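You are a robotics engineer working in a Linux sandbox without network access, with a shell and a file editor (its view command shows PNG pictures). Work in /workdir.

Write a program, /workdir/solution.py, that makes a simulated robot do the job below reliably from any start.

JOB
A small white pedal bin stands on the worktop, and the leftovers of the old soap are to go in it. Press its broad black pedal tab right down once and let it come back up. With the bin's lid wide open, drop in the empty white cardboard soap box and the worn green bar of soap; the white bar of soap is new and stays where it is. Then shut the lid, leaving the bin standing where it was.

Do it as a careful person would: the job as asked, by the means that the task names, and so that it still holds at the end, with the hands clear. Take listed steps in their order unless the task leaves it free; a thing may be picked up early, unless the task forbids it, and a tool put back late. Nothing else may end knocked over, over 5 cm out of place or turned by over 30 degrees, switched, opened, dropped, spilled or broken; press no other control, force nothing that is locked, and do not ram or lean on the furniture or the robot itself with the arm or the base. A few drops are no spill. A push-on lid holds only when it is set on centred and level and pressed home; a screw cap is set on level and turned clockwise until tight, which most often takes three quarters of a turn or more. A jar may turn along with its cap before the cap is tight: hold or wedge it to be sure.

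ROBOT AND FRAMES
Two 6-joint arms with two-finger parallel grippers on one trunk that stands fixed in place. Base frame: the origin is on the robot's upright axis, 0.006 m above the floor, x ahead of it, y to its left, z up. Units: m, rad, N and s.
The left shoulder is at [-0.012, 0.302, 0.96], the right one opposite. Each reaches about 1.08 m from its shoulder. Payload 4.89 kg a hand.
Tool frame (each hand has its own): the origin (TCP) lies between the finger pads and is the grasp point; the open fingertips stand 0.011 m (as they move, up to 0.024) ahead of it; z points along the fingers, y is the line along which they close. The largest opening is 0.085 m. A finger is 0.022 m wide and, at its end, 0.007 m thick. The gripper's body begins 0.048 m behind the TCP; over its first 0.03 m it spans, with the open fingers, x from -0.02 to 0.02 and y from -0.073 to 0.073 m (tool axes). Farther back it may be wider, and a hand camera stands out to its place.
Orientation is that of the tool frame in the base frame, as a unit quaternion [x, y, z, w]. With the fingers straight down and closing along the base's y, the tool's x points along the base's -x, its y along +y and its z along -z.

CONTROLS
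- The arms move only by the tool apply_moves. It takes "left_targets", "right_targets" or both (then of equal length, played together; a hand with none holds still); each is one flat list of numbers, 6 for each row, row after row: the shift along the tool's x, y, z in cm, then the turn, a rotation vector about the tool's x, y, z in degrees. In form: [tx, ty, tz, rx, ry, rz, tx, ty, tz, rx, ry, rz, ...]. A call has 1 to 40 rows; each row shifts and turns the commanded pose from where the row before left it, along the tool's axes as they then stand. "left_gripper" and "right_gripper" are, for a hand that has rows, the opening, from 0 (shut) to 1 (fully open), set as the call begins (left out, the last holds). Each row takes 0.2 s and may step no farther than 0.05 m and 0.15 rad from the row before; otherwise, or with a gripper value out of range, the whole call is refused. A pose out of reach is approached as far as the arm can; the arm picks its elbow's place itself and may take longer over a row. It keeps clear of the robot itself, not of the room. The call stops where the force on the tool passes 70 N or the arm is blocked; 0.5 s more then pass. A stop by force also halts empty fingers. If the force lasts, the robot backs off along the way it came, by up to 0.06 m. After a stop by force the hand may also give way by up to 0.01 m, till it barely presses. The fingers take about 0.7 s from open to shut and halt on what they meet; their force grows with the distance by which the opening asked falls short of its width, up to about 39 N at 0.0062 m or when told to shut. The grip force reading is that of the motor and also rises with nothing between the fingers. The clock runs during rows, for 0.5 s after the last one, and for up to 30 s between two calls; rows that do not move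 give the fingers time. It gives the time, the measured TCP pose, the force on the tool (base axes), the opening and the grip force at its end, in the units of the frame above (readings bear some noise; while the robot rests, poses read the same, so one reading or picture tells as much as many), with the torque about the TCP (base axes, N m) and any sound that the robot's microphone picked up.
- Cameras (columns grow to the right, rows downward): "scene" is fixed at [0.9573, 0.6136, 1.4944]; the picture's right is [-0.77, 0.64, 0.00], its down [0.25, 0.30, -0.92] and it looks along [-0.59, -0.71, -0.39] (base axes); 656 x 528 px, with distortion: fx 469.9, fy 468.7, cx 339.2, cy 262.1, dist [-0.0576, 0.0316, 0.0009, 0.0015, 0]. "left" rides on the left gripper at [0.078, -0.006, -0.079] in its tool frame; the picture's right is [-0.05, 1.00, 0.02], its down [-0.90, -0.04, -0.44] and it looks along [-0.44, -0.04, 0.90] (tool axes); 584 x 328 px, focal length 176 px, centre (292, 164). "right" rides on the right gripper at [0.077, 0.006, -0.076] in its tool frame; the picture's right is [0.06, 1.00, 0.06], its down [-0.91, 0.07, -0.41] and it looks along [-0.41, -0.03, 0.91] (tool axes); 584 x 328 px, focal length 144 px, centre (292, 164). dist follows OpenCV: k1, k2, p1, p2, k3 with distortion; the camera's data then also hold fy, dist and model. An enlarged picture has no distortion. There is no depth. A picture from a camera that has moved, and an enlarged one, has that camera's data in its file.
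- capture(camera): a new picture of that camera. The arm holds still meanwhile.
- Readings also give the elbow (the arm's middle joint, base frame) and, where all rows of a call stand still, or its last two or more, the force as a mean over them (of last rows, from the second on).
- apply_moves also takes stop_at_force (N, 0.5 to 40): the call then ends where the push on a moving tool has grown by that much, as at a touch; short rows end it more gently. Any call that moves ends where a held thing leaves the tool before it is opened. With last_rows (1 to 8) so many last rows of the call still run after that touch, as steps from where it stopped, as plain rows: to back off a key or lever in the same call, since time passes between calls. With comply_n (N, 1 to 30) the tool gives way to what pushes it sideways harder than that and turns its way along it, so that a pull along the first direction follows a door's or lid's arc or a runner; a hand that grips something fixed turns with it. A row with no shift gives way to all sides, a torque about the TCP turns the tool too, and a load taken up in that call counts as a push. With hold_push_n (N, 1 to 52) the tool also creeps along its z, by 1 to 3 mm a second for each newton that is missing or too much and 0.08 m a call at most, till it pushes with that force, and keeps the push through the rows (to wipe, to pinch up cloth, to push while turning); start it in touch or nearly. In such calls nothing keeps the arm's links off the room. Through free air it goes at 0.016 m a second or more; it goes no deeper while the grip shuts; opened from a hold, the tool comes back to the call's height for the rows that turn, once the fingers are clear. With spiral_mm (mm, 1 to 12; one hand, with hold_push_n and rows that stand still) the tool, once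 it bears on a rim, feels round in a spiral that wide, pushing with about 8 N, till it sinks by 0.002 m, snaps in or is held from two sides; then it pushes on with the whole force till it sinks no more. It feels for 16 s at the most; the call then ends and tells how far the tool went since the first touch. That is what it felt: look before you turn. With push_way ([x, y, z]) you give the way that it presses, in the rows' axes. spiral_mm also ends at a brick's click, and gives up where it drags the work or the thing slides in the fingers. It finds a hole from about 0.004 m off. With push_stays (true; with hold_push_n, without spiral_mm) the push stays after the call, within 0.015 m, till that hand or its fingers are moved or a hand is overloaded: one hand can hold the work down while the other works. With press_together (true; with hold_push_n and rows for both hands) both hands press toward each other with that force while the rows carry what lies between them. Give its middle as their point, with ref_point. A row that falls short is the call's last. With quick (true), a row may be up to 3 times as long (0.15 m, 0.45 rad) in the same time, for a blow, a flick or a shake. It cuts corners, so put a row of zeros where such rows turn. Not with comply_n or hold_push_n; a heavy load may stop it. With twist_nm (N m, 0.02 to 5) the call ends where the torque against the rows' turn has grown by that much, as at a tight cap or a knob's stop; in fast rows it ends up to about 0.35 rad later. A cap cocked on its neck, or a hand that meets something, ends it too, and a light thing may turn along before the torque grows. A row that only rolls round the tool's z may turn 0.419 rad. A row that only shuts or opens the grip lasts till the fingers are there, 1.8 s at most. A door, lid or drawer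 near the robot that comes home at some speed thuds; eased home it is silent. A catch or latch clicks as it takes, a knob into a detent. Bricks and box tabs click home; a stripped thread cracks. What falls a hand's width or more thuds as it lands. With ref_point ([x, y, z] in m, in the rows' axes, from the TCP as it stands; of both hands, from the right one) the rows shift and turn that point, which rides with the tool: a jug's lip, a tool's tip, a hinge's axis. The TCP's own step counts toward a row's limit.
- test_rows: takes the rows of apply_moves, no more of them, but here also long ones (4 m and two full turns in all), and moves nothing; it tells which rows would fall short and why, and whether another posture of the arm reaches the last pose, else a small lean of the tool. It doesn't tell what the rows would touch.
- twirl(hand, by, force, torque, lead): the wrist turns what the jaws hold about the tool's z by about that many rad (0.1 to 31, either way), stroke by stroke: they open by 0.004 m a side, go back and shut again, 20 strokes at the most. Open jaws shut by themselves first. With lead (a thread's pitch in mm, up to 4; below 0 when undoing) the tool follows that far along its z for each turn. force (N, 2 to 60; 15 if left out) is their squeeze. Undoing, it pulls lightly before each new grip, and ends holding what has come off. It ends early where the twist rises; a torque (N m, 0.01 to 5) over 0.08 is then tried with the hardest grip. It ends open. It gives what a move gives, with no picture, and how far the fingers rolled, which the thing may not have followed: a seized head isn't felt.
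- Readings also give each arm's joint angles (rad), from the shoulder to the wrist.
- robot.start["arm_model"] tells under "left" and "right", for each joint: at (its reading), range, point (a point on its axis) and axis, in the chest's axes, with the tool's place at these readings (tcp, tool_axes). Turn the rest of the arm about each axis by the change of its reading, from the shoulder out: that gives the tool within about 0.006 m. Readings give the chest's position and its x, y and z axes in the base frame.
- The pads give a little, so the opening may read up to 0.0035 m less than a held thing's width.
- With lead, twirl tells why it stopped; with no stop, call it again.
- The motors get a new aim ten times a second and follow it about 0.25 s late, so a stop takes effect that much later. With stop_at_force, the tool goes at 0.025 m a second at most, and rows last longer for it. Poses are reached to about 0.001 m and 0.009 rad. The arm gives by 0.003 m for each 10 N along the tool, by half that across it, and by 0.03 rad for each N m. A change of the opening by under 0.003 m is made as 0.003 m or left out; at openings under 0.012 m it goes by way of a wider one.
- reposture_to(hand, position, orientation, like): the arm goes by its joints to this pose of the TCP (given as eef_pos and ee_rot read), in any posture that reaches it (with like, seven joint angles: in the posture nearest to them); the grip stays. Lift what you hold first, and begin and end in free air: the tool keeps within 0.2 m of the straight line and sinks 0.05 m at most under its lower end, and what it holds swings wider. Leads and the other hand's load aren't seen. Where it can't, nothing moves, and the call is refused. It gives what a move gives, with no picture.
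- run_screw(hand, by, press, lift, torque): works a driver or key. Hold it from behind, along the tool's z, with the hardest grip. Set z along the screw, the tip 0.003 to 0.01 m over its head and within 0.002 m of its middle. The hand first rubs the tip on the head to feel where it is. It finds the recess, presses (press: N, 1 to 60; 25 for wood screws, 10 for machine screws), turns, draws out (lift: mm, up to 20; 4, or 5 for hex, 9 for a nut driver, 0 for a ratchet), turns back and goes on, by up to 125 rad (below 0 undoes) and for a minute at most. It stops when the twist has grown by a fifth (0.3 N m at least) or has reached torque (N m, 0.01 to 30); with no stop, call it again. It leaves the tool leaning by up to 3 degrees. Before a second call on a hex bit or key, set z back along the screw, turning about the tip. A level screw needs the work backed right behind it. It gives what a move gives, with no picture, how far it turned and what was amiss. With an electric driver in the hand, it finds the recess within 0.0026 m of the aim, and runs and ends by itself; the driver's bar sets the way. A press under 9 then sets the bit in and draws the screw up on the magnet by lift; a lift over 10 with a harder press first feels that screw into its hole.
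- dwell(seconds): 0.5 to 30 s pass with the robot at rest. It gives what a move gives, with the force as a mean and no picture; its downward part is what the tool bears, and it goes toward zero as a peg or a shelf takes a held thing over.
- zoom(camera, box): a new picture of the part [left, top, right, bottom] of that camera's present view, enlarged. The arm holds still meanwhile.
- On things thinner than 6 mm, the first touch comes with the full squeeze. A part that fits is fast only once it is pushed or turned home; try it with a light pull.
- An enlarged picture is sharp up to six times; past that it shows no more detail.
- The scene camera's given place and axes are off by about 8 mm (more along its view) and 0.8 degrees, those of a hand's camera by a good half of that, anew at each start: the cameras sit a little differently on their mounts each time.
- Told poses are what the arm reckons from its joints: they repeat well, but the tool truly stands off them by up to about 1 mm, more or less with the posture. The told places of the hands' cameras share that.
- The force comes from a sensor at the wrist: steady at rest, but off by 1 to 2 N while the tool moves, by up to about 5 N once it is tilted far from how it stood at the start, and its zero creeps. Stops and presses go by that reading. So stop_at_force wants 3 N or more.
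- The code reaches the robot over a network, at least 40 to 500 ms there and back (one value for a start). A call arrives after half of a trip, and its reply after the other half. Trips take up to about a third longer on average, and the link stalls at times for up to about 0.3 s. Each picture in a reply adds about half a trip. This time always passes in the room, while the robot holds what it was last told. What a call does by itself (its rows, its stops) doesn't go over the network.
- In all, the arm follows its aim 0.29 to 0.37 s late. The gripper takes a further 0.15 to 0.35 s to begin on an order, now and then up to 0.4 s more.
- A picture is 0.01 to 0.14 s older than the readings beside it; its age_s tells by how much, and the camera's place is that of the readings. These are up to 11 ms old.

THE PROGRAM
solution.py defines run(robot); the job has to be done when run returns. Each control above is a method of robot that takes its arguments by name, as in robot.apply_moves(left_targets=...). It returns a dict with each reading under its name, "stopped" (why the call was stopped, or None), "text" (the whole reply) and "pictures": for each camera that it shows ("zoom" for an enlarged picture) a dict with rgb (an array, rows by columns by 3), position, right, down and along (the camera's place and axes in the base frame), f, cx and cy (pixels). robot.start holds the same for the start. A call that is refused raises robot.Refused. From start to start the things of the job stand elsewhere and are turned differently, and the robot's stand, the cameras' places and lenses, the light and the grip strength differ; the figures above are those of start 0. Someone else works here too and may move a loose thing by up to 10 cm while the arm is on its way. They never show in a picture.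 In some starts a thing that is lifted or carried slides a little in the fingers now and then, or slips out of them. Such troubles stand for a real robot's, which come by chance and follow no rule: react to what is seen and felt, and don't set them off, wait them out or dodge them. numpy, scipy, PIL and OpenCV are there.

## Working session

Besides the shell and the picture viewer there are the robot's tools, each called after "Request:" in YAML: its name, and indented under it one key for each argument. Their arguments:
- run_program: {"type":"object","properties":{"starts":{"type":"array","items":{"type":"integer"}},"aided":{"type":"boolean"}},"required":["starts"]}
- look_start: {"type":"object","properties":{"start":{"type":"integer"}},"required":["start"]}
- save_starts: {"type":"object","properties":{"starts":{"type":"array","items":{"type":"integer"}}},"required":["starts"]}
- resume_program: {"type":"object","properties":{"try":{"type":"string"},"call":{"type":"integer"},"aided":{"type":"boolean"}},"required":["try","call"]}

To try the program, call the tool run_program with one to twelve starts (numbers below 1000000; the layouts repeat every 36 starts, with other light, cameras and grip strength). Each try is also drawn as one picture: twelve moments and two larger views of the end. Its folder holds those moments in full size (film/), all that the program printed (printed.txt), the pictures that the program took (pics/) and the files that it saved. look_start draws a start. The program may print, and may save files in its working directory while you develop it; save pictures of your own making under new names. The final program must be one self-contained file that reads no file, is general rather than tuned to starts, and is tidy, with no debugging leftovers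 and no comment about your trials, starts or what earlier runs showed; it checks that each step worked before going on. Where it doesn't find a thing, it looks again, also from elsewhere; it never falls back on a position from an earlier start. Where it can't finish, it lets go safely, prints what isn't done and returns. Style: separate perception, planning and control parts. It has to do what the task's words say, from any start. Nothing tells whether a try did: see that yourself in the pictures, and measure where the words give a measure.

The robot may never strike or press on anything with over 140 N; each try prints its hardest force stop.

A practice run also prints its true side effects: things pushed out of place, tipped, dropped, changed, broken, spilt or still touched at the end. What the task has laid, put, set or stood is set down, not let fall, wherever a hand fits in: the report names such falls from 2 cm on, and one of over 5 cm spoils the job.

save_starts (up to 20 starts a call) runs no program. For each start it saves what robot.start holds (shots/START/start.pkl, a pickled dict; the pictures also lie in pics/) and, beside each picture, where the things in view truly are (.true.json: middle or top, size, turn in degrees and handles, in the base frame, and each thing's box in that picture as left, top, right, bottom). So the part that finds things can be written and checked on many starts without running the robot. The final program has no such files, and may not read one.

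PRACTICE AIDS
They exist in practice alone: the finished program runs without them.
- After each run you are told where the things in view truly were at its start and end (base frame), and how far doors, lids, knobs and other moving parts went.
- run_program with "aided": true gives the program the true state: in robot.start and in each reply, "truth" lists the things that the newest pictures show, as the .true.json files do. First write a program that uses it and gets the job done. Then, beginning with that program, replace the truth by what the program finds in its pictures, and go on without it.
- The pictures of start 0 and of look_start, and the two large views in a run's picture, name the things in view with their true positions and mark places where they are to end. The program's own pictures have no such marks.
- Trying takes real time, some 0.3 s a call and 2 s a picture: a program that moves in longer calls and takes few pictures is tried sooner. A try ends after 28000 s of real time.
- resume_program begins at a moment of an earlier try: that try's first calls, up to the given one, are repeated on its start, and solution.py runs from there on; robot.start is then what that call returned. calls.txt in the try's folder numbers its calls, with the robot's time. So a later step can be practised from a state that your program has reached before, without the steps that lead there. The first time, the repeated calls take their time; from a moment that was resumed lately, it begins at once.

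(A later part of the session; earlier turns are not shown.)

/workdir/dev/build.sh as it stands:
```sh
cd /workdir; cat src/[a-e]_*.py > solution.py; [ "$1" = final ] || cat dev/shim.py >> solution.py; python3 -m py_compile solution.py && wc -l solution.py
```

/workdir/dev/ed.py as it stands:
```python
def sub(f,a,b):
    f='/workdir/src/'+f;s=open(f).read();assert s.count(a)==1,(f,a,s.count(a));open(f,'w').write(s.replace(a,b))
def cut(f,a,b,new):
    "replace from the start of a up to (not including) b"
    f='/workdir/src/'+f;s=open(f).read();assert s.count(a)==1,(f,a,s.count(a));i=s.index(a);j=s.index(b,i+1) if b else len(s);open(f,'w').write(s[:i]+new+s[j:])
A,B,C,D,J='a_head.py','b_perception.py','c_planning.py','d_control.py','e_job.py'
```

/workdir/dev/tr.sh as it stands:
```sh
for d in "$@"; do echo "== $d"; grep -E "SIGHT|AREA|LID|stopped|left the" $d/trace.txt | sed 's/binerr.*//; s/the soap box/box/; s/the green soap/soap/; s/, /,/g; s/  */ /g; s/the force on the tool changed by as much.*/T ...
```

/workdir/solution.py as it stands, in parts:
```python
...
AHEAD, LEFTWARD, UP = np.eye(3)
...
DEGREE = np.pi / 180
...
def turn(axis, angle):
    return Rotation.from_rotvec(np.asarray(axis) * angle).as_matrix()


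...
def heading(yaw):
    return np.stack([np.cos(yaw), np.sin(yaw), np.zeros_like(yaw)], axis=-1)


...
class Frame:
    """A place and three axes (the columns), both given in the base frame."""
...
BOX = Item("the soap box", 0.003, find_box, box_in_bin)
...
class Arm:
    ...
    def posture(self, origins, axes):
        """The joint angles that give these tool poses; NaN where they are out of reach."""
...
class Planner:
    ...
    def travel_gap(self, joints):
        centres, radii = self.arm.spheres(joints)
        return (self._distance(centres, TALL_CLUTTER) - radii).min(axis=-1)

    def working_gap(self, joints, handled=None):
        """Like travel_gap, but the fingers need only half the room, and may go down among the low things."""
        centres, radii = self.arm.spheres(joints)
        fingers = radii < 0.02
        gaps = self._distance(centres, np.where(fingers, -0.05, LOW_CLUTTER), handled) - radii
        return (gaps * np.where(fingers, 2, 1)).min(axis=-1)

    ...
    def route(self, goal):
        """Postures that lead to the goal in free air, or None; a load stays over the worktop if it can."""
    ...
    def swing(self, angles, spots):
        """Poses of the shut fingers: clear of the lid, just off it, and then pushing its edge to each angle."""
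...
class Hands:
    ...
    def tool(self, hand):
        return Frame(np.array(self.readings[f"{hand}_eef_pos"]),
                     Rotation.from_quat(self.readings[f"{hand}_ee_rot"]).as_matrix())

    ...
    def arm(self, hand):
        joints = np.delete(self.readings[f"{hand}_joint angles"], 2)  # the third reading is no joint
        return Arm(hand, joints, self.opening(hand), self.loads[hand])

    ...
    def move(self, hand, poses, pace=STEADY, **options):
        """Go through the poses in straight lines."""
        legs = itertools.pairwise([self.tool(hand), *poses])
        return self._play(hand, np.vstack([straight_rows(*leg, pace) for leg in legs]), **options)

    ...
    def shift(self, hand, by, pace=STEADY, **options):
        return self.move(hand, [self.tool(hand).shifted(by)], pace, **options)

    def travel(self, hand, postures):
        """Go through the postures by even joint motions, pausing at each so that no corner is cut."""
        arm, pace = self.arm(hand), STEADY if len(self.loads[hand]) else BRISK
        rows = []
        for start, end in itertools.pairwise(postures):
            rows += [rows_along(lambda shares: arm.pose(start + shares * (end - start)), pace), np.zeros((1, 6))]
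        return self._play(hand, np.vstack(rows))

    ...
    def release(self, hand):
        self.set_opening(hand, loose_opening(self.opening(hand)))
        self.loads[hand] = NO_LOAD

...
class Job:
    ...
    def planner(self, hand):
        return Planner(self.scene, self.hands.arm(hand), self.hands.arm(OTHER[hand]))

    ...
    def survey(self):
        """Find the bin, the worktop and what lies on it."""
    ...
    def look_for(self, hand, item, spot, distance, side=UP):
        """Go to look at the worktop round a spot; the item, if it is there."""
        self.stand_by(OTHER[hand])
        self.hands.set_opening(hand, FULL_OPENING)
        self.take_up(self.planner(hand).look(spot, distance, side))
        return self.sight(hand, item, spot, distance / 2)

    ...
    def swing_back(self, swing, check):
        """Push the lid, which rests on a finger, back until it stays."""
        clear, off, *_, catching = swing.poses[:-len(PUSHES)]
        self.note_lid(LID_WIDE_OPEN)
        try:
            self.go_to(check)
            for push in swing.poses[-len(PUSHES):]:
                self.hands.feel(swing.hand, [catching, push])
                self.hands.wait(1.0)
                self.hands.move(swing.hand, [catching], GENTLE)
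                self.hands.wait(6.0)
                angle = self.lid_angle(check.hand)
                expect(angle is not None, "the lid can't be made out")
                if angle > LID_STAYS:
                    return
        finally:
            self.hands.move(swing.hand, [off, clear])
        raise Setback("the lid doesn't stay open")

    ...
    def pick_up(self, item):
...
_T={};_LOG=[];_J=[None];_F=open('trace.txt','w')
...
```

Request:
run_program:
  starts: [37,39,40,43]
  aided: true

```text
start 37: the program ran to its end; ended at 438 s after 150 calls; force stops 0; side effects: soap box on the floor; picture: runs/015_start37/film.png
truly, at the start (base frame, m): pedal middle [0.352, -0.072, 0.882], turned to -0.0 degrees (shut 0.0, open 6.0); pedal bin lid middle [0.469, -0.09, 1.086], turned to -0.0 degrees (shut 0.0, open 94.0); empty soap box middle [0.42, 0.259, 0.867], turned 82.0 degrees; pedal bin middle [0.471, -0.09, 0.956], turned -99.0 degrees; bar of soap middle [0.374, -0.485, 0.854], turned 59.0 degrees
truly, at the end (base frame, m): pedal middle [0.353, -0.073, 0.882], turned to -0.0 degrees (shut 0.0, open 6.0); pedal bin lid middle [0.586, -0.108, 1.167], turned to 94.0 degrees (shut 0.0, open 94.0); empty soap box middle [-0.007, 0.278, 0.02], turned -164.0 degrees; pedal bin middle [0.471, -0.091, 0.956], turned -99.0 degrees; bar of soap middle [0.374, -0.485, 0.854], turned 59.0 degrees; toothbrush middle [0.691, 0.445, 0.852], turned 179.0 degrees; toothbrush middle [0.672, 0.335, 0.852], turned 155.0 degrees; bar of soap middle [0.681, 0.236, 0.857], turned -112.0 degrees; face cloth middle [0.746, 0.601, 0.846], its own corners [[0.857, 0.487, 0.849], [0.863, 0.704, 0.846], [0.643, 0.711, 0.847], [0.637, 0.493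, 0.846]], 100% lying open; lid middle [0.821, 0.259, 0.892], turned 170.0 degrees; body butter jar middle [0.821, 0.259, 0.868], turned 170.0 degrees
truly, parts that move: pedal turns from 0 (shut) to 6 (open) degrees: -0 at the start, -0 to 6.5 on the way, -0 at the end; pedal bin lid turns from 0 (shut) to 94 (open) degrees: -0 at the start, -0 to 94 on the way, 94 at the end; right wash counter cupboard door turns from 0 (shut) to 94 (open) degrees: 0 at the start, 0 to 0 on the way, 0 at the end; top left wash counter drawer slides from 0 (shut) to 605 (open) mm: 0 at the start, 0 to 0 on the way, 0 at the end; left wash counter cupboard door turns from 0 (shut) to 94 (open) degrees: 0 at the start, 0 to 0 on the way, 0 at the end; second left wash counter drawer slides from 0 (shut) to 605 (open) mm: 0 at the start, 0 to 0 on the way, 0 at the end; soap pump slides from 0 (shut) to 13 (open) mm: -0 at the start, -0 to -0 on the way, -0 at the end; conditioner bottle flip lid turns from 0 (shut) to 150 (open) degrees: -0 at the start, -0 to -0 on the way, -0 at the end
Trying again, as INJECTED lid.
Trying again, as the soap box didn't land in the bin.
Stopping, as the soap box is nowhere to be seen. Not done: drop the soap box in, drop the green soap in, shut the lid.
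cpu 81 pics 50

start 39: the program ran to its end; ended at 453 s after 162 calls; force stops 1, the hardest at 90 N; side effects: none; picture: runs/015_start39/film.png
truly, at the start (base frame, m): pedal middle [0.653, -0.151, 0.886], turned to -0.0 degrees (shut 0.0, open 6.0); pedal bin lid middle [0.537, -0.127, 1.09], turned to -0.0 degrees (shut 0.0, open 94.0); empty soap box middle [0.526, 0.137, 0.871], turned -92.0 degrees; pedal bin middle [0.536, -0.127, 0.96], turned 78.0 degrees; bar of soap middle [0.422, -0.271, 0.858], turned 121.0 degrees
truly, at the end (base frame, m): pedal middle [0.654, -0.141, 0.886], turned to -0.0 degrees (shut 0.0, open 6.0); pedal bin lid middle [0.421, -0.106, 1.171], turned to 94.0 degrees (shut 0.0, open 94.0); empty soap box middle [0.505, 0.055, 0.878], turned 139.0 degrees; pedal bin middle [0.536, -0.123, 0.96], turned 82.0 degrees; bar of soap middle [0.422, -0.271, 0.858], turned 121.0 degrees; toothbrush middle [0.721, 0.3, 0.856], turned 177.0 degrees; toothbrush middle [0.77, 0.345, 0.856], turned 179.0 degrees; bar of soap middle [0.731, 0.161, 0.861], turned -114.0 degrees; face cloth middle [0.809, 0.524, 0.85], its own corners [[0.915, 0.405, 0.853], [0.929, 0.622, 0.85], [0.709, 0.637, 0.851], [0.696, 0.42, 0.85]], 100% lying open; lid middle [0.893, 0.167, 0.896], turned -119.0 degrees
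truly, parts that move: pedal turns from 0 (shut) to 6 (open) degrees: -0 at the start, -0 to 6.5 on the way, -0 at the end; pedal bin lid turns from 0 (shut) to 94 (open) degrees: -0 at the start, -0 to 94 on the way, 94 at the end; soap pump slides from 0 (shut) to 13 (open) mm: -0 at the start, -0 to -0 on the way, -0 at the end; top left wash counter drawer slides from 0 (shut) to 605 (open) mm: 0 at the start, 0 to 0 on the way, 0 at the end; left wash counter cupboard door turns from 0 (shut) to 94 (open) degrees: 0 at the start, 0 to 0 on the way, 0 at the end; second left wash counter drawer slides from 0 (shut) to 605 (open) mm: 0 at the start, 0 to 0 on the way, 0 at the end; spray bottle trigger turns from 0 (shut) to 20 (open) degrees: -0 at the start, -0 to -0 on the way, -0 at the end; conditioner bottle flip lid turns from 0 (shut) to 150 (open) degrees: -0 at the start, -0 to -0 on the way, -0 at the end
Trying again, as INJECTED lid.
Trying again, as the soap box didn't land in the bin.
Stopping, as the soap box is nowhere to be seen. Not done: drop the soap box in, drop the green soap in, shut the lid.
cpu 82 pics 52

start 40: the program ran to its end; ended at 415 s after 129 calls; force stops 1, the hardest at 86 N; side effects: none; picture: runs/015_start40/film.png
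truly, at the start (base frame, m): pedal middle [0.553, 0.031, 0.876], turned to -0.0 degrees (shut 0.0, open 6.0); pedal bin lid middle [0.665, 0.07, 1.08], turned to -0.0 degrees (shut 0.0, open 94.0); empty soap box middle [0.551, 0.536, 0.86], turned -114.0 degrees; pedal bin middle [0.666, 0.07, 0.949], turned -71.0 degrees; bar of soap middle [0.55, -0.194, 0.848], turned 178.0 degrees
truly, at the end (base frame, m): pedal middle [0.553, 0.033, 0.876], turned to -0.0 degrees (shut 0.0, open 6.0); pedal bin lid middle [0.666, 0.069, 1.08], turned to -0.0 degrees (shut 0.0, open 94.0); empty soap box middle [0.663, 0.085, 0.878], turned 144.0 degrees; pedal bin middle [0.667, 0.069, 0.949], turned -72.0 degrees; bar of soap middle [0.676, 0.099, 0.912], turned 25.0 degrees
truly, parts that move: pedal turns from 0 (shut) to 6 (open) degrees: -0 at the start, -0 to 6.5 on the way, -0 at the end; pedal bin lid turns from 0 (shut) to 94 (open) degrees: -0 at the start, -0 to 94 on the way, -0 at the end; right wash counter cupboard door turns from 0 (shut) to 94 (open) degrees: 0 at the start, 0 to 0 on the way, 0 at the end; top left wash counter drawer slides from 0 (shut) to 605 (open) mm: 0 at the start, 0 to 0 on the way, 0 at the end; second left wash counter drawer slides from 0 (shut) to 605 (open) mm: 0 at the start, 0 to 0 on the way, 0 at the end; third left wash counter drawer slides from 0 (shut) to 605 (open) mm: 0 at the start, 0 to 0 on the way, 0 at the end; left wash counter cupboard door turns from 0 (shut) to 94 (open) degrees: 0 at the start, 0 to 0 on the way, 0 at the end; top right wash counter drawer slides from 0 (shut) to 605 (open) mm: 0 at the start, 0 to 0 on the way, 0 at the end
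Trying again, as INJECTED lid.
Trying again, as the soap box didn't land in the bin.
Trying again, as the green soap didn't land in the bin.
The soap box and the green soap are in the bin, and its lid is shut.
cpu 30 pics 34

start 43: the program ran to its end; ended at 425 s after 150 calls; force stops 1, the hardest at 88 N; side effects: soap box on the floor; picture: runs/015_start43/film.png
truly, at the start (base frame, m): pedal middle [0.464, -0.04, 0.87], turned to -0.0 degrees (shut 0.0, open 6.0); pedal bin lid middle [0.443, -0.157, 1.074], turned to -0.0 degrees (shut 0.0, open 94.0); empty soap box middle [0.498, 0.086, 0.854], turned 102.0 degrees; pedal bin middle [0.443, -0.158, 0.943], turned 170.0 degrees; bar of soap middle [0.462, -0.418, 0.842], turned 49.0 degrees
truly, at the end (base frame, m): pedal middle [0.468, -0.042, 0.87], turned to -0.0 degrees (shut 0.0, open 6.0); pedal bin lid middle [0.424, -0.27, 1.156], turned to 92.1 degrees (shut 0.0, open 94.0); empty soap box middle [0.299, 0.206, 0.014], turned 127.0 degrees; pedal bin middle [0.446, -0.159, 0.943], turned 169.0 degrees; bar of soap middle [0.462, -0.418, 0.842], turned 49.0 degrees; toothbrush middle [0.718, 0.433, 0.839], turned 159.0 degrees; toothbrush middle [0.703, 0.309, 0.839], turned 146.0 degrees; bar of soap middle [0.681, 0.222, 0.845], turned -113.0 degrees; face cloth middle [0.754, 0.586, 0.834], its own corners [[0.862, 0.469, 0.837], [0.873, 0.686, 0.834], [0.653, 0.698, 0.834], [0.643, 0.48, 0.834]], 100% lying open; lid middle [0.841, 0.217, 0.879], turned -145.0 degrees
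truly, parts that move: pedal turns from 0 (shut) to 6 (open) degrees: -0 at the start, -0 to 6.5 on the way, -0 at the end; pedal bin lid turns from 0 (shut) to 94 (open) degrees: -0 at the start, -0 to 92.8 on the way, 92.1 at the end; left wash counter cupboard door turns from 0 (shut) to 94 (open) degrees: 0 at the start, 0 to 0 on the way, 0 at the end; spray bottle trigger turns from 0 (shut) to 20 (open) degrees: -0 at the start, -0 to -0 on the way, -0 at the end; conditioner bottle flip lid turns from 0 (shut) to 150 (open) degrees: -0 at the start, -0 to -0 on the way, -0 at the end
Trying again, as INJECTED lid.
Trying again, as the soap box didn't land in the bin.
Stopping, as the soap box is nowhere to be seen. Not done: drop the soap box in, drop the green soap in, shut the lid.
cpu 82 pics 50
```

```bash
cd /workdir; for s in 39 40 43; do grep -E -B3 -A3 "stopped" runs/015_start$s/trace.txt | sed 's/, /,/g; s/the commanded.*//' | cut -c1-230 | head -18; echo; done; grep -E "INJECT|SIGHT" runs/015_start{37,39,43}/trace.txt -h | sed 's/, /,/g' | cut -c1-120 | awk '/INJECT/{n=0} n++<5'
```

```text
117.9 r move<feel<swing_back 11 [0.4469,-0.1459,1.2954] F [-2.0,2.8,0.0] w 0.0 27.1  
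122.1 r move<swing_back<open_by_tab 10 [0.495,-0.1566,1.2898] F [-2.8,2.6,-0.2] w 0.0 27.0  
   LID 92.0 true 92.1 pedal -0.0 binerr [1.2 0.1 1.6]
132.2 r move<swing_back<open_by_tab 14 [0.6406,-0.1894,1.0897] F [-1.9,2.5,-1.0] w 0.0 27.2 stopped in row 13 (right hand): the force on the tool passed its limit at 90 N (the readings are from after the stop); 
136.4 r travel<go_to<take_up 17 [0.4454,-0.489,1.4333] F [-1.4,1.4,0.5] w 0.0 0.0  
139.2 l set_opening<look_for<hover_over 6 [0.4512,0.1851,1.3815] F [0.6,2.1,-1.0] w 0.0853 0.1  
143.8 l travel<go_to<take_up 19 [0.5966,0.149,1.1353] F [0.2,0.7,0.7] w 0.0853 0.1  

143.3 r move<feel<swing_back 11 [0.7605,0.0604,1.2855] F [0.0,-0.6,0.6] w 0.0 27.7  
148.3 r move<swing_back<open_by_tab 10 [0.7144,0.0456,1.2807] F [1.3,-0.8,1.0] w 0.0 27.1  
   LID 94.5 true 94.0 pedal -0.0 binerr [ 1.9 -0.2  1.8]
160.0 r move<swing_back<open_by_tab 14 [0.5669,-0.007,1.0776] F [1.2,-0.2,-0.9] w 0.004 0.1 stopped in row 14 (right hand): the force on the tool passed its limit at 86 N (the readings are from after the stop); 
164.8 r travel<go_to<take_up 18 [0.6299,-0.305,1.419] F [0.6,-0.2,0.3] w 0.0 0.0  
168.0 l set_opening<look_for<hover_over 6 [0.54,0.3468,1.3683] F [-0.8,-1.6,-0.1] w 0.0852 0.1  
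171.0 l travel<go_to<take_up 9 [0.5779,0.4698,1.1284] F [0.5,0.9,-0.9] w 0.0852 0.0  

123.1 l move<feel<swing_back 12 [0.4334,-0.2406,1.2838] F [0.0,-0.3,-0.9] w 0.0 34.2  
127.7 l move<swing_back<open_by_tab 11 [0.4418,-0.191,1.2773] F [-0.4,-1.8,-0.6] w 0.0 33.5  
   LID 91.0 true 91.4 pedal -0.0 binerr [ 4.2 -0.7  1.1]
138.0 l move<swing_back<open_by_tab 14 [0.4698,-0.0415,1.0769] F [0.3,-2.4,-1.0] w 0.0 33.7 stopped in row 14 (left hand): the force on the tool passed its limit at 88 N (the readings are from after the stop); 
140.9 r travel<go_to<take_up 10 [0.4117,-0.4917,1.4477] F [0.6,0.3,2.0] w 0.0 35.6  
143.8 l set_opening<look_for<hover_over 6 [0.4696,-0.0422,1.0785] F [0.1,-0.9,-0.7] w 0.0851 0.2  
146.7 l travel<go_to<take_up 10 [0.5721,0.1032,1.1182] F [-0.3,-1.0,-0.1] w 0.0851 0.0  

   SIGHT the soap box ('0.92',[0.42,0.257,0.863],81,0.0175) true ([0.42,0.259,0.867],82.0,0)
   SIGHT the soap box ('0.80',[0.42,0.257,0.863],81,0.0175) true ([0.42,0.259,0.867],82.0,0)
   SIGHT INJECT 0.132
   SIGHT the soap box ('0.22',[0.641,0.216,0.89],75,0.0445) true ([0.026,0.282,0.041],27.0,152)
   SIGHT the soap box ('0.26',[0.336,-0.256,0.89],147,0.0445) true ([0.023,0.282,0.041],26.0,152)
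   SIGHT the soap box ('0.28',[0.69,0.328,0.89],15,0.0445) true ([0.02,0.282,0.041],24.0,152)
   SIGHT the soap box ('0.21',[0.762,-0.241,0.89],132,0.0445) true ([0.016,0.281,0.041],23.0,152)
   SIGHT INJECT 0.104
   SIGHT the soap box ('0.23',[0.423,0.112,0.866],81,0.0175) true ([0.505,0.055,0.878],139.0,90)
   SIGHT the soap box ('0.28',[0.816,0.199,0.866],18,0.0175) true ([0.505,0.055,0.878],139.0,90)
   SIGHT the soap box ('0.22',[0.483,0.379,0.866],165,0.0175) true ([0.505,0.055,0.878],139.0,90)
   SIGHT the soap box ('0.25',[0.589,-0.301,0.866],81,0.0175) true ([0.505,0.055,0.878],139.0,90)
   SIGHT INJECT 0.132
   SIGHT the soap box ('0.26',[0.675,-0.116,0.85],87,0.0175) true ([0.299,0.206,0.014],127.0,0)
   SIGHT the soap box ('0.19',[0.344,-0.308,0.85],96,0.0175) true ([0.299,0.206,0.014],127.0,0)
   SIGHT the soap box ('0.20',[0.656,-0.128,0.85],78,0.0175) true ([0.299,0.206,0.014],127.0,0)
   SIGHT the soap box ('0.23',[0.423,0.396,0.85],0,0.0175) true ([0.299,0.206,0.014],127.0,0)
```

```bash
cd /workdir; cat dev/v.py; OMP_NUM_THREADS=1 python3 dev/v.py 'sight' 3 0.7 '0:6' runs/015_start39
```

```text
# v.py pattern cols scale slice rundirs
from common import *
E=[e for d in sys.argv[5:] for e in eval('load(d,sys.argv[1])[%s]'%sys.argv[4])]
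def im(v):
    a=draw(v);a[(v.usable==0)&(cv2.dilate(v.usable,np.ones((3,3)))>0)]=(255,0,255);return a
mont([im(e['view']) for e in E],'dev/m1.png',int(sys.argv[2]),float(sys.argv[3]),['%s %d %s'%(e['run'],e['i'],e['tag'][:30]) for e in E])
```

View /workdir/dev/m1.png

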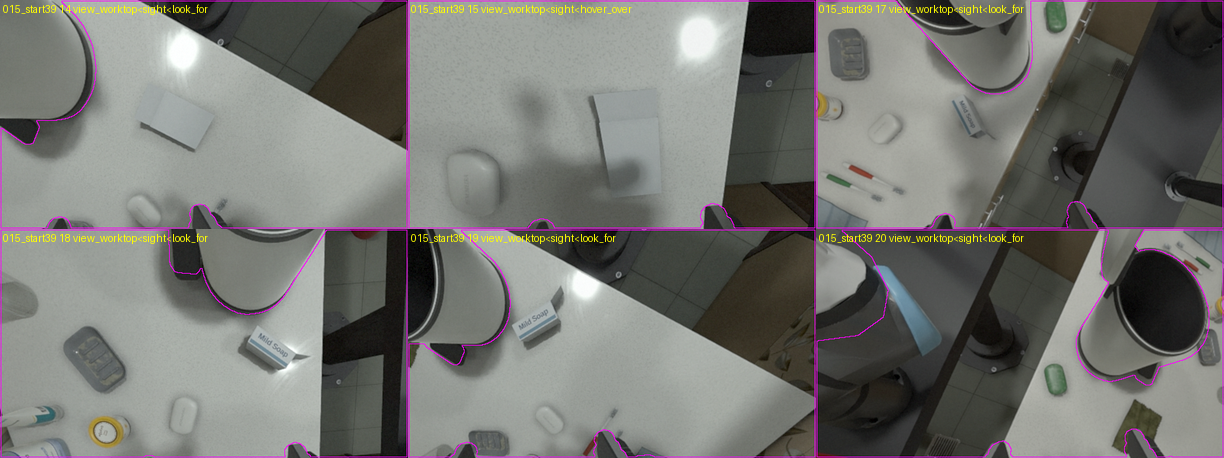

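```bash
cd /workdir/dev; python3 - <<'E'
from ed import *
sub(J,'clear, off, *_, catching = swing','*way_in, catching = swing')
sub(J,'self.hands.move(swing.hand, [off, clear])','self.hands.move(swing.hand, way_in[::-1])')
E
cd ..; cat > dev/tumble.py <<'E'


# ---- DEV TUMBLE DATA ----
import os,random
_rng=random.Random(os.urandom(4))
def _run(robot):
    j=Job(robot);j.survey();g=j.pick_up(BOX);h=g.hand;th=j.last_seen[BOX];H=j.hands
    H.move(h,g.poses[:1]);t=H.tool(h);pl=j.planner(h);mode=_rng.choice([0,0,0,1])
    for _ in range(3000):
        ax=turn(UP,_rng.uniform(-3,3))@turn(th.frame.axes[:,mode],_rng.choice([-1,1])*(62+10*mode)*DEGREE)@t.axes
        o=np.r_[th.frame.origin[:2]+[_rng.uniform(.02,.08),_rng.uniform(-.05,.08)],j.scene.height+.075+.01*mode]
        q=pl.arm.posture(np.array([o+.17*UP,o]),ax[None])
        if np.isfinite(q).all() and pl.working_gap(q).min()>.005 and pl.travel_gap(q[0])>.02 and (w:=pl.route(q[0])) is not None:break
    H.travel(h,w);H.move(h,[Frame(o,ax)]);H.release(h);H.shift(h,-.05*ax[:,2]);H.shift(h,.17*UP);j.fallen.add(BOX)
    for k in range(5):
        c=np.r_[_T['empty soap box']['centre'][:2] if k else o[:2],j.scene.height];r=[0,0,.15,.15,.15][k]
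        j.look_for(h,BOX,c+r*heading(_rng.uniform(0,6.3)),.36 if k<2 else .46)
E
bash dev/build.sh; cat dev/tumble.py >> solution.py
```

```text
1694 solution.py
```

Request:
run_program:
  starts: [41,42,44,46,47,48,49,50]
  aided: true

```text
start 41: the program ran to its end; ended at 70 s after 33 calls; force stops 0; side effects: none; picture: runs/016_start41/film.png
truly, at the start (base frame, m): pedal middle [0.603, 0.135, 0.871], turned to -0.0 degrees (shut 0.0, open 6.0); pedal bin lid middle [0.689, 0.053, 1.075], turned to -0.0 degrees (shut 0.0, open 94.0); empty soap box middle [0.458, 0.378, 0.855], turned -154.0 degrees; pedal bin middle [0.69, 0.052, 0.944], turned -134.0 degrees; bar of soap middle [0.438, -0.118, 0.843], turned 50.0 degrees
truly, at the end (base frame, m): pedal middle [0.603, 0.135, 0.871], turned to -0.0 degrees (shut 0.0, open 6.0); pedal bin lid middle [0.689, 0.053, 1.075], turned to -0.0 degrees (shut 0.0, open 94.0); empty soap box middle [0.471, 0.326, 0.855], turned 105.0 degrees; pedal bin middle [0.69, 0.052, 0.944], turned -134.0 degrees; bar of soap middle [0.438, -0.118, 0.843], turned 50.0 degrees; bar of soap middle [0.732, 0.254, 0.846], turned -109.0 degrees
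truly, parts that move: pedal turns from 0 (shut) to 6 (open) degrees: -0 at the start, -0 to -0 on the way, -0 at the end; pedal bin lid turns from 0 (shut) to 94 (open) degrees: -0 at the start, -0 to -0 on the way, -0 at the end; top left wash counter drawer slides from 0 (shut) to 605 (open) mm: 0 at the start, 0 to 0 on the way, 0 at the end; second left wash counter drawer slides from 0 (shut) to 605 (open) mm: 0 at the start, 0 to 0 on the way, 0 at the end
cpu 20 pics 15

start 42: the program ran to its end; ended at 82 s after 33 calls; force stops 0; side effects: none; picture: runs/016_start42/film.png
truly, at the start (base frame, m): pedal middle [0.455, 0.173, 0.881], turned to -0.0 degrees (shut 0.0, open 6.0); pedal bin lid middle [0.481, 0.057, 1.085], turned to -0.0 degrees (shut 0.0, open 94.0); empty soap box middle [0.398, 0.394, 0.865], turned -6.0 degrees; pedal bin middle [0.482, 0.056, 0.954], turned -167.0 degrees; bar of soap middle [0.56, -0.127, 0.853], turned 85.0 degrees
truly, at the end (base frame, m): pedal middle [0.455, 0.173, 0.881], turned to -0.0 degrees (shut 0.0, open 6.0); pedal bin lid middle [0.481, 0.057, 1.085], turned to -0.0 degrees (shut 0.0, open 94.0); empty soap box middle [0.438, 0.473, 0.865], turned -130.0 degrees; pedal bin middle [0.482, 0.056, 0.954], turned -167.0 degrees; bar of soap middle [0.56, -0.127, 0.853], turned 85.0 degrees
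truly, parts that move: pedal turns from 0 (shut) to 6 (open) degrees: -0 at the start, -0 to -0 on the way, -0 at the end; pedal bin lid turns from 0 (shut) to 94 (open) degrees: -0 at the start, -0 to -0 on the way, -0 at the end; top left wash counter drawer slides from 0 (shut) to 605 (open) mm: 0 at the start, 0 to 0 on the way, 0 at the end; second left wash counter drawer slides from 0 (shut) to 605 (open) mm: 0 at the start, 0 to 0 on the way, 0 at the end; left wash counter cupboard door turns from 0 (shut) to 94 (open) degrees: 0 at the start, 0 to 0 on the way, 0 at the end
cpu 20 pics 15

start 44: the program ran to its end; ended at 68 s after 33 calls; force stops 0; side effects: none; picture: runs/016_start44/film.png
truly, at the start (base frame, m): pedal middle [0.587, -0.182, 0.881], turned to -0.0 degrees (shut 0.0, open 6.0); pedal bin lid middle [0.566, -0.065, 1.085], turned to -0.0 degrees (shut 0.0, open 94.0); empty soap box middle [0.542, 0.296, 0.866], turned 80.0 degrees; pedal bin middle [0.566, -0.064, 0.955], turned 10.0 degrees; bar of soap middle [0.516, -0.303, 0.853], turned -94.0 degrees
truly, at the end (base frame, m): pedal middle [0.587, -0.182, 0.881], turned to -0.0 degrees (shut 0.0, open 6.0); pedal bin lid middle [0.566, -0.065, 1.085], turned to -0.0 degrees (shut 0.0, open 94.0); empty soap box middle [0.569, 0.283, 0.866], turned 82.0 degrees; pedal bin middle [0.566, -0.064, 0.955], turned 10.0 degrees; bar of soap middle [0.516, -0.303, 0.853], turned -94.0 degrees; bar of soap middle [0.709, 0.189, 0.856], turned -114.0 degrees; toothbrush middle [0.724, 0.316, 0.851], turned -164.0 degrees; lid middle [0.915, 0.171, 0.891], turned -142.0 degrees; toothbrush middle [0.722, 0.383, 0.851], turned -167.0 degrees; body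 butter jar middle [0.915, 0.171, 0.867], turned -142.0 degrees; lid middle [1.085, 0.287, 1.044], turned -90.0 degrees; soap dish middle [0.862, 0.047, 0.854], turned -106.0 degrees; soap case lid middle [1.065, -0.014, 1.124], turned -103.0 degrees; soap case middle [1.065, -0.014, 1.106], turned -103.0 degrees
truly, parts that move: pedal turns from 0 (shut) to 6 (open) degrees: -0 at the start, -0 to -0 on the way, -0 at the end; pedal bin lid turns from 0 (shut) to 94 (open) degrees: -0 at the start, -0 to -0 on the way, -0 at the end; top left wash counter drawer slides from 0 (shut) to 605 (open) mm: 0 at the start, 0 to 0 on the way, 0 at the end; second left wash counter drawer slides from 0 (shut) to 605 (open) mm: 0 at the start, 0 to 0 on the way, 0 at the end; conditioner bottle flip lid turns from 0 (shut) to 150 (open) degrees: -0 at the start, -0 to -0 on the way, -0 at the end
cpu 20 pics 15

start 46: the program ran to its end; ended at 69 s after 33 calls; force stops 0; side effects: none; picture: runs/016_start46/film.png
truly, at the start (base frame, m): pedal middle [0.383, 0.031, 0.876], turned to -0.0 degrees (shut 0.0, open 6.0); pedal bin lid middle [0.502, 0.021, 1.08], turned to -0.0 degrees (shut 0.0, open 94.0); empty soap box middle [0.598, 0.319, 0.861], turned -107.0 degrees; pedal bin middle [0.503, 0.021, 0.95], turned -95.0 degrees; bar of soap middle [0.504, -0.365, 0.848], turned -30.0 degrees
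truly, at the end (base frame, m): pedal middle [0.383, 0.031, 0.876], turned to -0.0 degrees (shut 0.0, open 6.0); pedal bin lid middle [0.502, 0.021, 1.08], turned to -0.0 degrees (shut 0.0, open 94.0); empty soap box middle [0.639, 0.292, 0.898], turned -55.0 degrees; pedal bin middle [0.503, 0.021, 0.95], turned -95.0 degrees; bar of soap middle [0.504, -0.365, 0.848], turned -30.0 degrees; bar of soap middle [0.753, 0.201, 0.851], turned -116.0 degrees; soap dish middle [0.896, 0.053, 0.849], turned -102.0 degrees
truly, parts that move: pedal turns from 0 (shut) to 6 (open) degrees: -0 at the start, -0 to -0 on the way, -0 at the end; pedal bin lid turns from 0 (shut) to 94 (open) degrees: -0 at the start, -0 to -0 on the way, -0 at the end; top left wash counter drawer slides from 0 (shut) to 605 (open) mm: 0 at the start, 0 to 0 on the way, 0 at the end; second left wash counter drawer slides from 0 (shut) to 605 (open) mm: 0 at the start, 0 to 0 on the way, 0 at the end; conditioner bottle flip lid turns from 0 (shut) to 150 (open) degrees: -0 at the start, -0 to -0 on the way, -0 at the end
cpu 20 pics 15

start 47: the program ran to its end; ended at 76 s after 33 calls; force stops 0; side effects: none; picture: runs/016_start47/film.png
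truly, at the start (base frame, m): pedal middle [0.403, -0.135, 0.87], turned to -0.0 degrees (shut 0.0, open 6.0); pedal bin lid middle [0.474, -0.04, 1.074], turned to -0.0 degrees (shut 0.0, open 94.0); empty soap box middle [0.51, 0.324, 0.854], turned -40.0 degrees; pedal bin middle [0.475, -0.039, 0.943], turned -37.0 degrees; bar of soap middle [0.402, -0.447, 0.842], turned 112.0 degrees
truly, at the end (base frame, m): pedal middle [0.403, -0.135, 0.87], turned to -0.0 degrees (shut 0.0, open 6.0); pedal bin lid middle [0.474, -0.04, 1.074], turned to -0.0 degrees (shut 0.0, open 94.0); empty soap box middle [0.585, 0.401, 0.854], turned 118.0 degrees; pedal bin middle [0.475, -0.039, 0.943], turned -37.0 degrees; bar of soap middle [0.402, -0.447, 0.842], turned 112.0 degrees; bar of soap middle [0.697, 0.185, 0.845], turned -115.0 degrees; toothbrush middle [0.708, 0.279, 0.839], turned 153.0 degrees
truly, parts that move: pedal turns from 0 (shut) to 6 (open) degrees: -0 at the start, -0 to -0 on the way, -0 at the end; pedal bin lid turns from 0 (shut) to 94 (open) degrees: -0 at the start, -0 to -0 on the way, -0 at the end; top left wash counter drawer slides from 0 (shut) to 605 (open) mm: 0 at the start, 0 to 0 on the way, 0 at the end; second left wash counter drawer slides from 0 (shut) to 605 (open) mm: 0 at the start, 0 to 0 on the way, 0 at the end; conditioner bottle flip lid turns from 0 (shut) to 150 (open) degrees: -0 at the start, -0 to -0 on the way, -0 at the end
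cpu 20 pics 15

start 48: the program ran to its end; ended at 70 s after 33 calls; force stops 0; side effects: none; picture: runs/016_start48/film.png
truly, at the start (base frame, m): pedal middle [0.457, -0.112, 0.881], turned to -0.0 degrees (shut 0.0, open 6.0); pedal bin lid middle [0.565, -0.064, 1.085], turned to -0.0 degrees (shut 0.0, open 94.0); empty soap box middle [0.538, 0.334, 0.865], turned -88.0 degrees; pedal bin middle [0.566, -0.064, 0.954], turned -66.0 degrees; bar of soap middle [0.528, -0.565, 0.853], turned -77.0 degrees
truly, at the end (base frame, m): pedal middle [0.457, -0.112, 0.881], turned to -0.0 degrees (shut 0.0, open 6.0); pedal bin lid middle [0.565, -0.064, 1.085], turned to -0.0 degrees (shut 0.0, open 94.0); empty soap box middle [0.538, 0.33, 0.865], turned -92.0 degrees; pedal bin middle [0.566, -0.064, 0.954], turned -66.0 degrees; bar of soap middle [0.528, -0.565, 0.853], turned -77.0 degrees; bar of soap middle [0.716, 0.165, 0.856], turned -116.0 degrees; toothbrush middle [0.778, 0.261, 0.85], turned -174.0 degrees; toothbrush middle [0.76, 0.36, 0.85], turned 154.0 degrees; lid middle [0.943, 0.166, 0.89], turned 144.0 degrees
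truly, parts that move: pedal turns from 0 (shut) to 6 (open) degrees: -0 at the start, -0 to -0 on the way, -0 at the end; pedal bin lid turns from 0 (shut) to 94 (open) degrees: -0 at the start, -0 to -0 on the way, -0 at the end; top left wash counter drawer slides from 0 (shut) to 605 (open) mm: 0 at the start, 0 to 0 on the way, 0 at the end; second left wash counter drawer slides from 0 (shut) to 605 (open) mm: 0 at the start, 0 to 0 on the way, 0 at the end
cpu 20 pics 15

start 49: the program ran to its end; ended at 65 s after 33 calls; force stops 0; side effects: none; picture: runs/016_start49/film.png
truly, at the start (base frame, m): pedal middle [0.784, 0.001, 0.881], turned to -0.0 degrees (shut 0.0, open 6.0); pedal bin lid middle [0.673, 0.045, 1.085], turned to -0.0 degrees (shut 0.0, open 94.0); empty soap box middle [0.467, 0.133, 0.865], turned 90.0 degrees; pedal bin middle [0.672, 0.046, 0.954], turned 68.0 degrees; bar of soap middle [0.421, -0.126, 0.853], turned 36.0 degrees
truly, at the end (base frame, m): pedal middle [0.789, 0.001, 0.881], turned to -0.0 degrees (shut 0.0, open 6.0); pedal bin lid middle [0.676, 0.037, 1.085], turned to -0.0 degrees (shut 0.0, open 94.0); empty soap box middle [0.46, 0.162, 0.865], turned 65.0 degrees; pedal bin middle [0.675, 0.037, 0.954], turned 73.0 degrees; bar of soap middle [0.421, -0.126, 0.853], turned 36.0 degrees; bar of soap middle [0.683, 0.243, 0.855], turned -109.0 degrees; toothbrush middle [0.673, 0.375, 0.85], turned -173.0 degrees; lid middle [0.793, 0.308, 0.89], turned -102.0 degrees; body butter jar middle [0.793, 0.308, 0.866], turned -102.0 degrees; toothbrush middle [0.709, 0.456, 0.85], turned 177.0 degrees; right wall cabinet door middle [0.949, -0.217, 1.661], turned to 0.0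 degrees (shut 0.0, open 108.0)
truly, parts that move: pedal turns from 0 (shut) to 6 (open) degrees: -0 at the start, -0 to -0 on the way, -0 at the end; pedal bin lid turns from 0 (shut) to 94 (open) degrees: -0 at the start, -0 to -0 on the way, -0 at the end; right wall cabinet door turns from 0 (shut) to 108 (open) degrees: 0 at the start, 0 to 0 on the way, 0 at the end; left wash counter cupboard door turns from 0 (shut) to 94 (open) degrees: 0 at the start, 0 to 0 on the way, 0 at the end; top left wash counter drawer slides from 0 (shut) to 605 (open) mm: 0 at the start, 0 to 0 on the way, 0 at the end
cpu 20 pics 15

start 50: the program ran to its end; ended at 77 s after 33 calls; force stops 0; side effects: none; picture: runs/016_start50/film.png
truly, at the start (base frame, m): pedal middle [0.755, 0.06, 0.872], turned to -0.0 degrees (shut 0.0, open 6.0); pedal bin lid middle [0.643, 0.02, 1.076], turned to -0.0 degrees (shut 0.0, open 94.0); empty soap box middle [0.481, 0.291, 0.856], turned -31.0 degrees; pedal bin middle [0.642, 0.02, 0.945], turned 110.0 degrees; bar of soap middle [0.481, -0.469, 0.844], turned -72.0 degrees
truly, at the end (base frame, m): pedal middle [0.755, 0.06, 0.872], turned to -0.0 degrees (shut 0.0, open 6.0); pedal bin lid middle [0.643, 0.02, 1.076], turned to -0.0 degrees (shut 0.0, open 94.0); empty soap box middle [0.524, 0.265, 0.856], turned 94.0 degrees; pedal bin middle [0.642, 0.02, 0.945], turned 110.0 degrees; bar of soap middle [0.481, -0.469, 0.844], turned -72.0 degrees; bar of soap middle [0.674, 0.302, 0.846], turned -105.0 degrees; toothbrush middle [0.734, 0.403, 0.841], turned -163.0 degrees; lid middle [0.896, 0.322, 0.881], turned -131.0 degrees; toothbrush middle [0.671, 0.485, 0.841], turned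 -137.0 degrees; soap dish middle [0.846, 0.194, 0.845], turned -21.0 degrees; soap case lid middle [1.035, 0.165, 1.114], turned -94.0 degrees; soap case middle [1.035, 0.165, 1.097], turned -94.0 degrees; body butter jar middle [0.896, 0.322, 0.857], turned -131.0 degrees
truly, parts that move: pedal turns from 0 (shut) to 6 (open) degrees: -0 at the start, -0 to -0 on the way, -0 at the end; pedal bin lid turns from 0 (shut) to 94 (open) degrees: -0 at the start, -0 to -0 on the way, -0 at the end; top left wash counter drawer slides from 0 (shut) to 605 (open) mm: 0 at the start, 0 to 0 on the way, 0 at the end; second left wash counter drawer slides from 0 (shut) to 605 (open) mm: 0 at the start, 0 to 0 on the way, 0 at the end; left wash counter cupboard door turns from 0 (shut) to 94 (open) degrees: 0 at the start, 0 to 0 on the way, 0 at the end
cpu 20 pics 15
```

```bash
cd /workdir; sed 's/, /,/g' runs/016_start49/trace.txt | cut -c1-130 | sed -n 9,22p; sed -i 's/mode=_rng.choice(\[0,0,0,1\])/mode=0/; s/(62+10\*mode)/86/; s/height+.075+/height+.085+/; s/pl.working_gap(q).min()>.005/pl.working_gap(q).min()>-.012/; s/range(5)/range(6)/; s/.15,.15,.15\]/.15,.15,.15,0]/' dev/tumble.py; bash dev/build.sh; cat dev/tumble.py >> solution.py
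```

```text
34.0 l set_opening<pick_up 6 [0.4705,0.1375,0.8713] F [0.3,0.2,-0.5] w 0.0616 8.0  
36.1 l move 7 [0.4703,0.1366,1.0297] F [0.3,0.5,-1.3] w 0.0612 7.3  
38.0 l travel 28 [0.478,0.1513,1.0519] F [-0.2,-0.6,-1.5] w 0.0584 0.2 stopped in row 6 (left hand): the held thing left the tool;
41.6 l move 19 [0.5176,0.185,0.9565] F [-2.2,0.2,-3.1] w 0.0584 0.1 stopped in row 16 (left hand): the arm was blocked; the comman
44.0 l set_opening<release 6 [0.5176,0.185,0.9564] F [-0.9,0.6,-2.3] w 0.0844 0.1  
45.3 l move<shift 3 [0.5153,0.1405,0.9796] F [-3.4,1.2,-3.0] w 0.0844 0.1  
47.4 l move<shift 7 [0.5169,0.1412,1.1502] F [-1.4,0.3,-2.5] w 0.0844 0.1  
50.4 l travel<go_to<take_up 10 [0.5501,0.2666,1.1147] F [0.5,0.0,-0.7] w 0.0844 0.0  
   SIGHT the soap box ('0.87',[0.465,0.162,0.859],66,0.0175) true ([0.46,0.162,0.865],65.0,0)
53.4 l travel<go_to<take_up 4 [0.4777,0.2304,1.1137] F [1.0,1.1,-1.6] w 0.0844 0.1  
   SIGHT the soap box ('0.85',[0.464,0.164,0.859],66,0.0175) true ([0.46,0.162,0.865],65.0,0)
56.6 l travel<go_to<take_up 5 [0.5699,0.2784,1.1925] F [0.1,0.7,-0.7] w 0.0844 0.1  
   SIGHT the soap box ('0.86',[0.464,0.162,0.859],66,0.0175) true ([0.46,0.162,0.865],65.0,0)
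61.3 l travel<go_to<take_up 10 [0.5736,0.3018,1.2145] F [0.1,-1.1,-0.4] w 0.0844 0.1  
1694 solution.py
```

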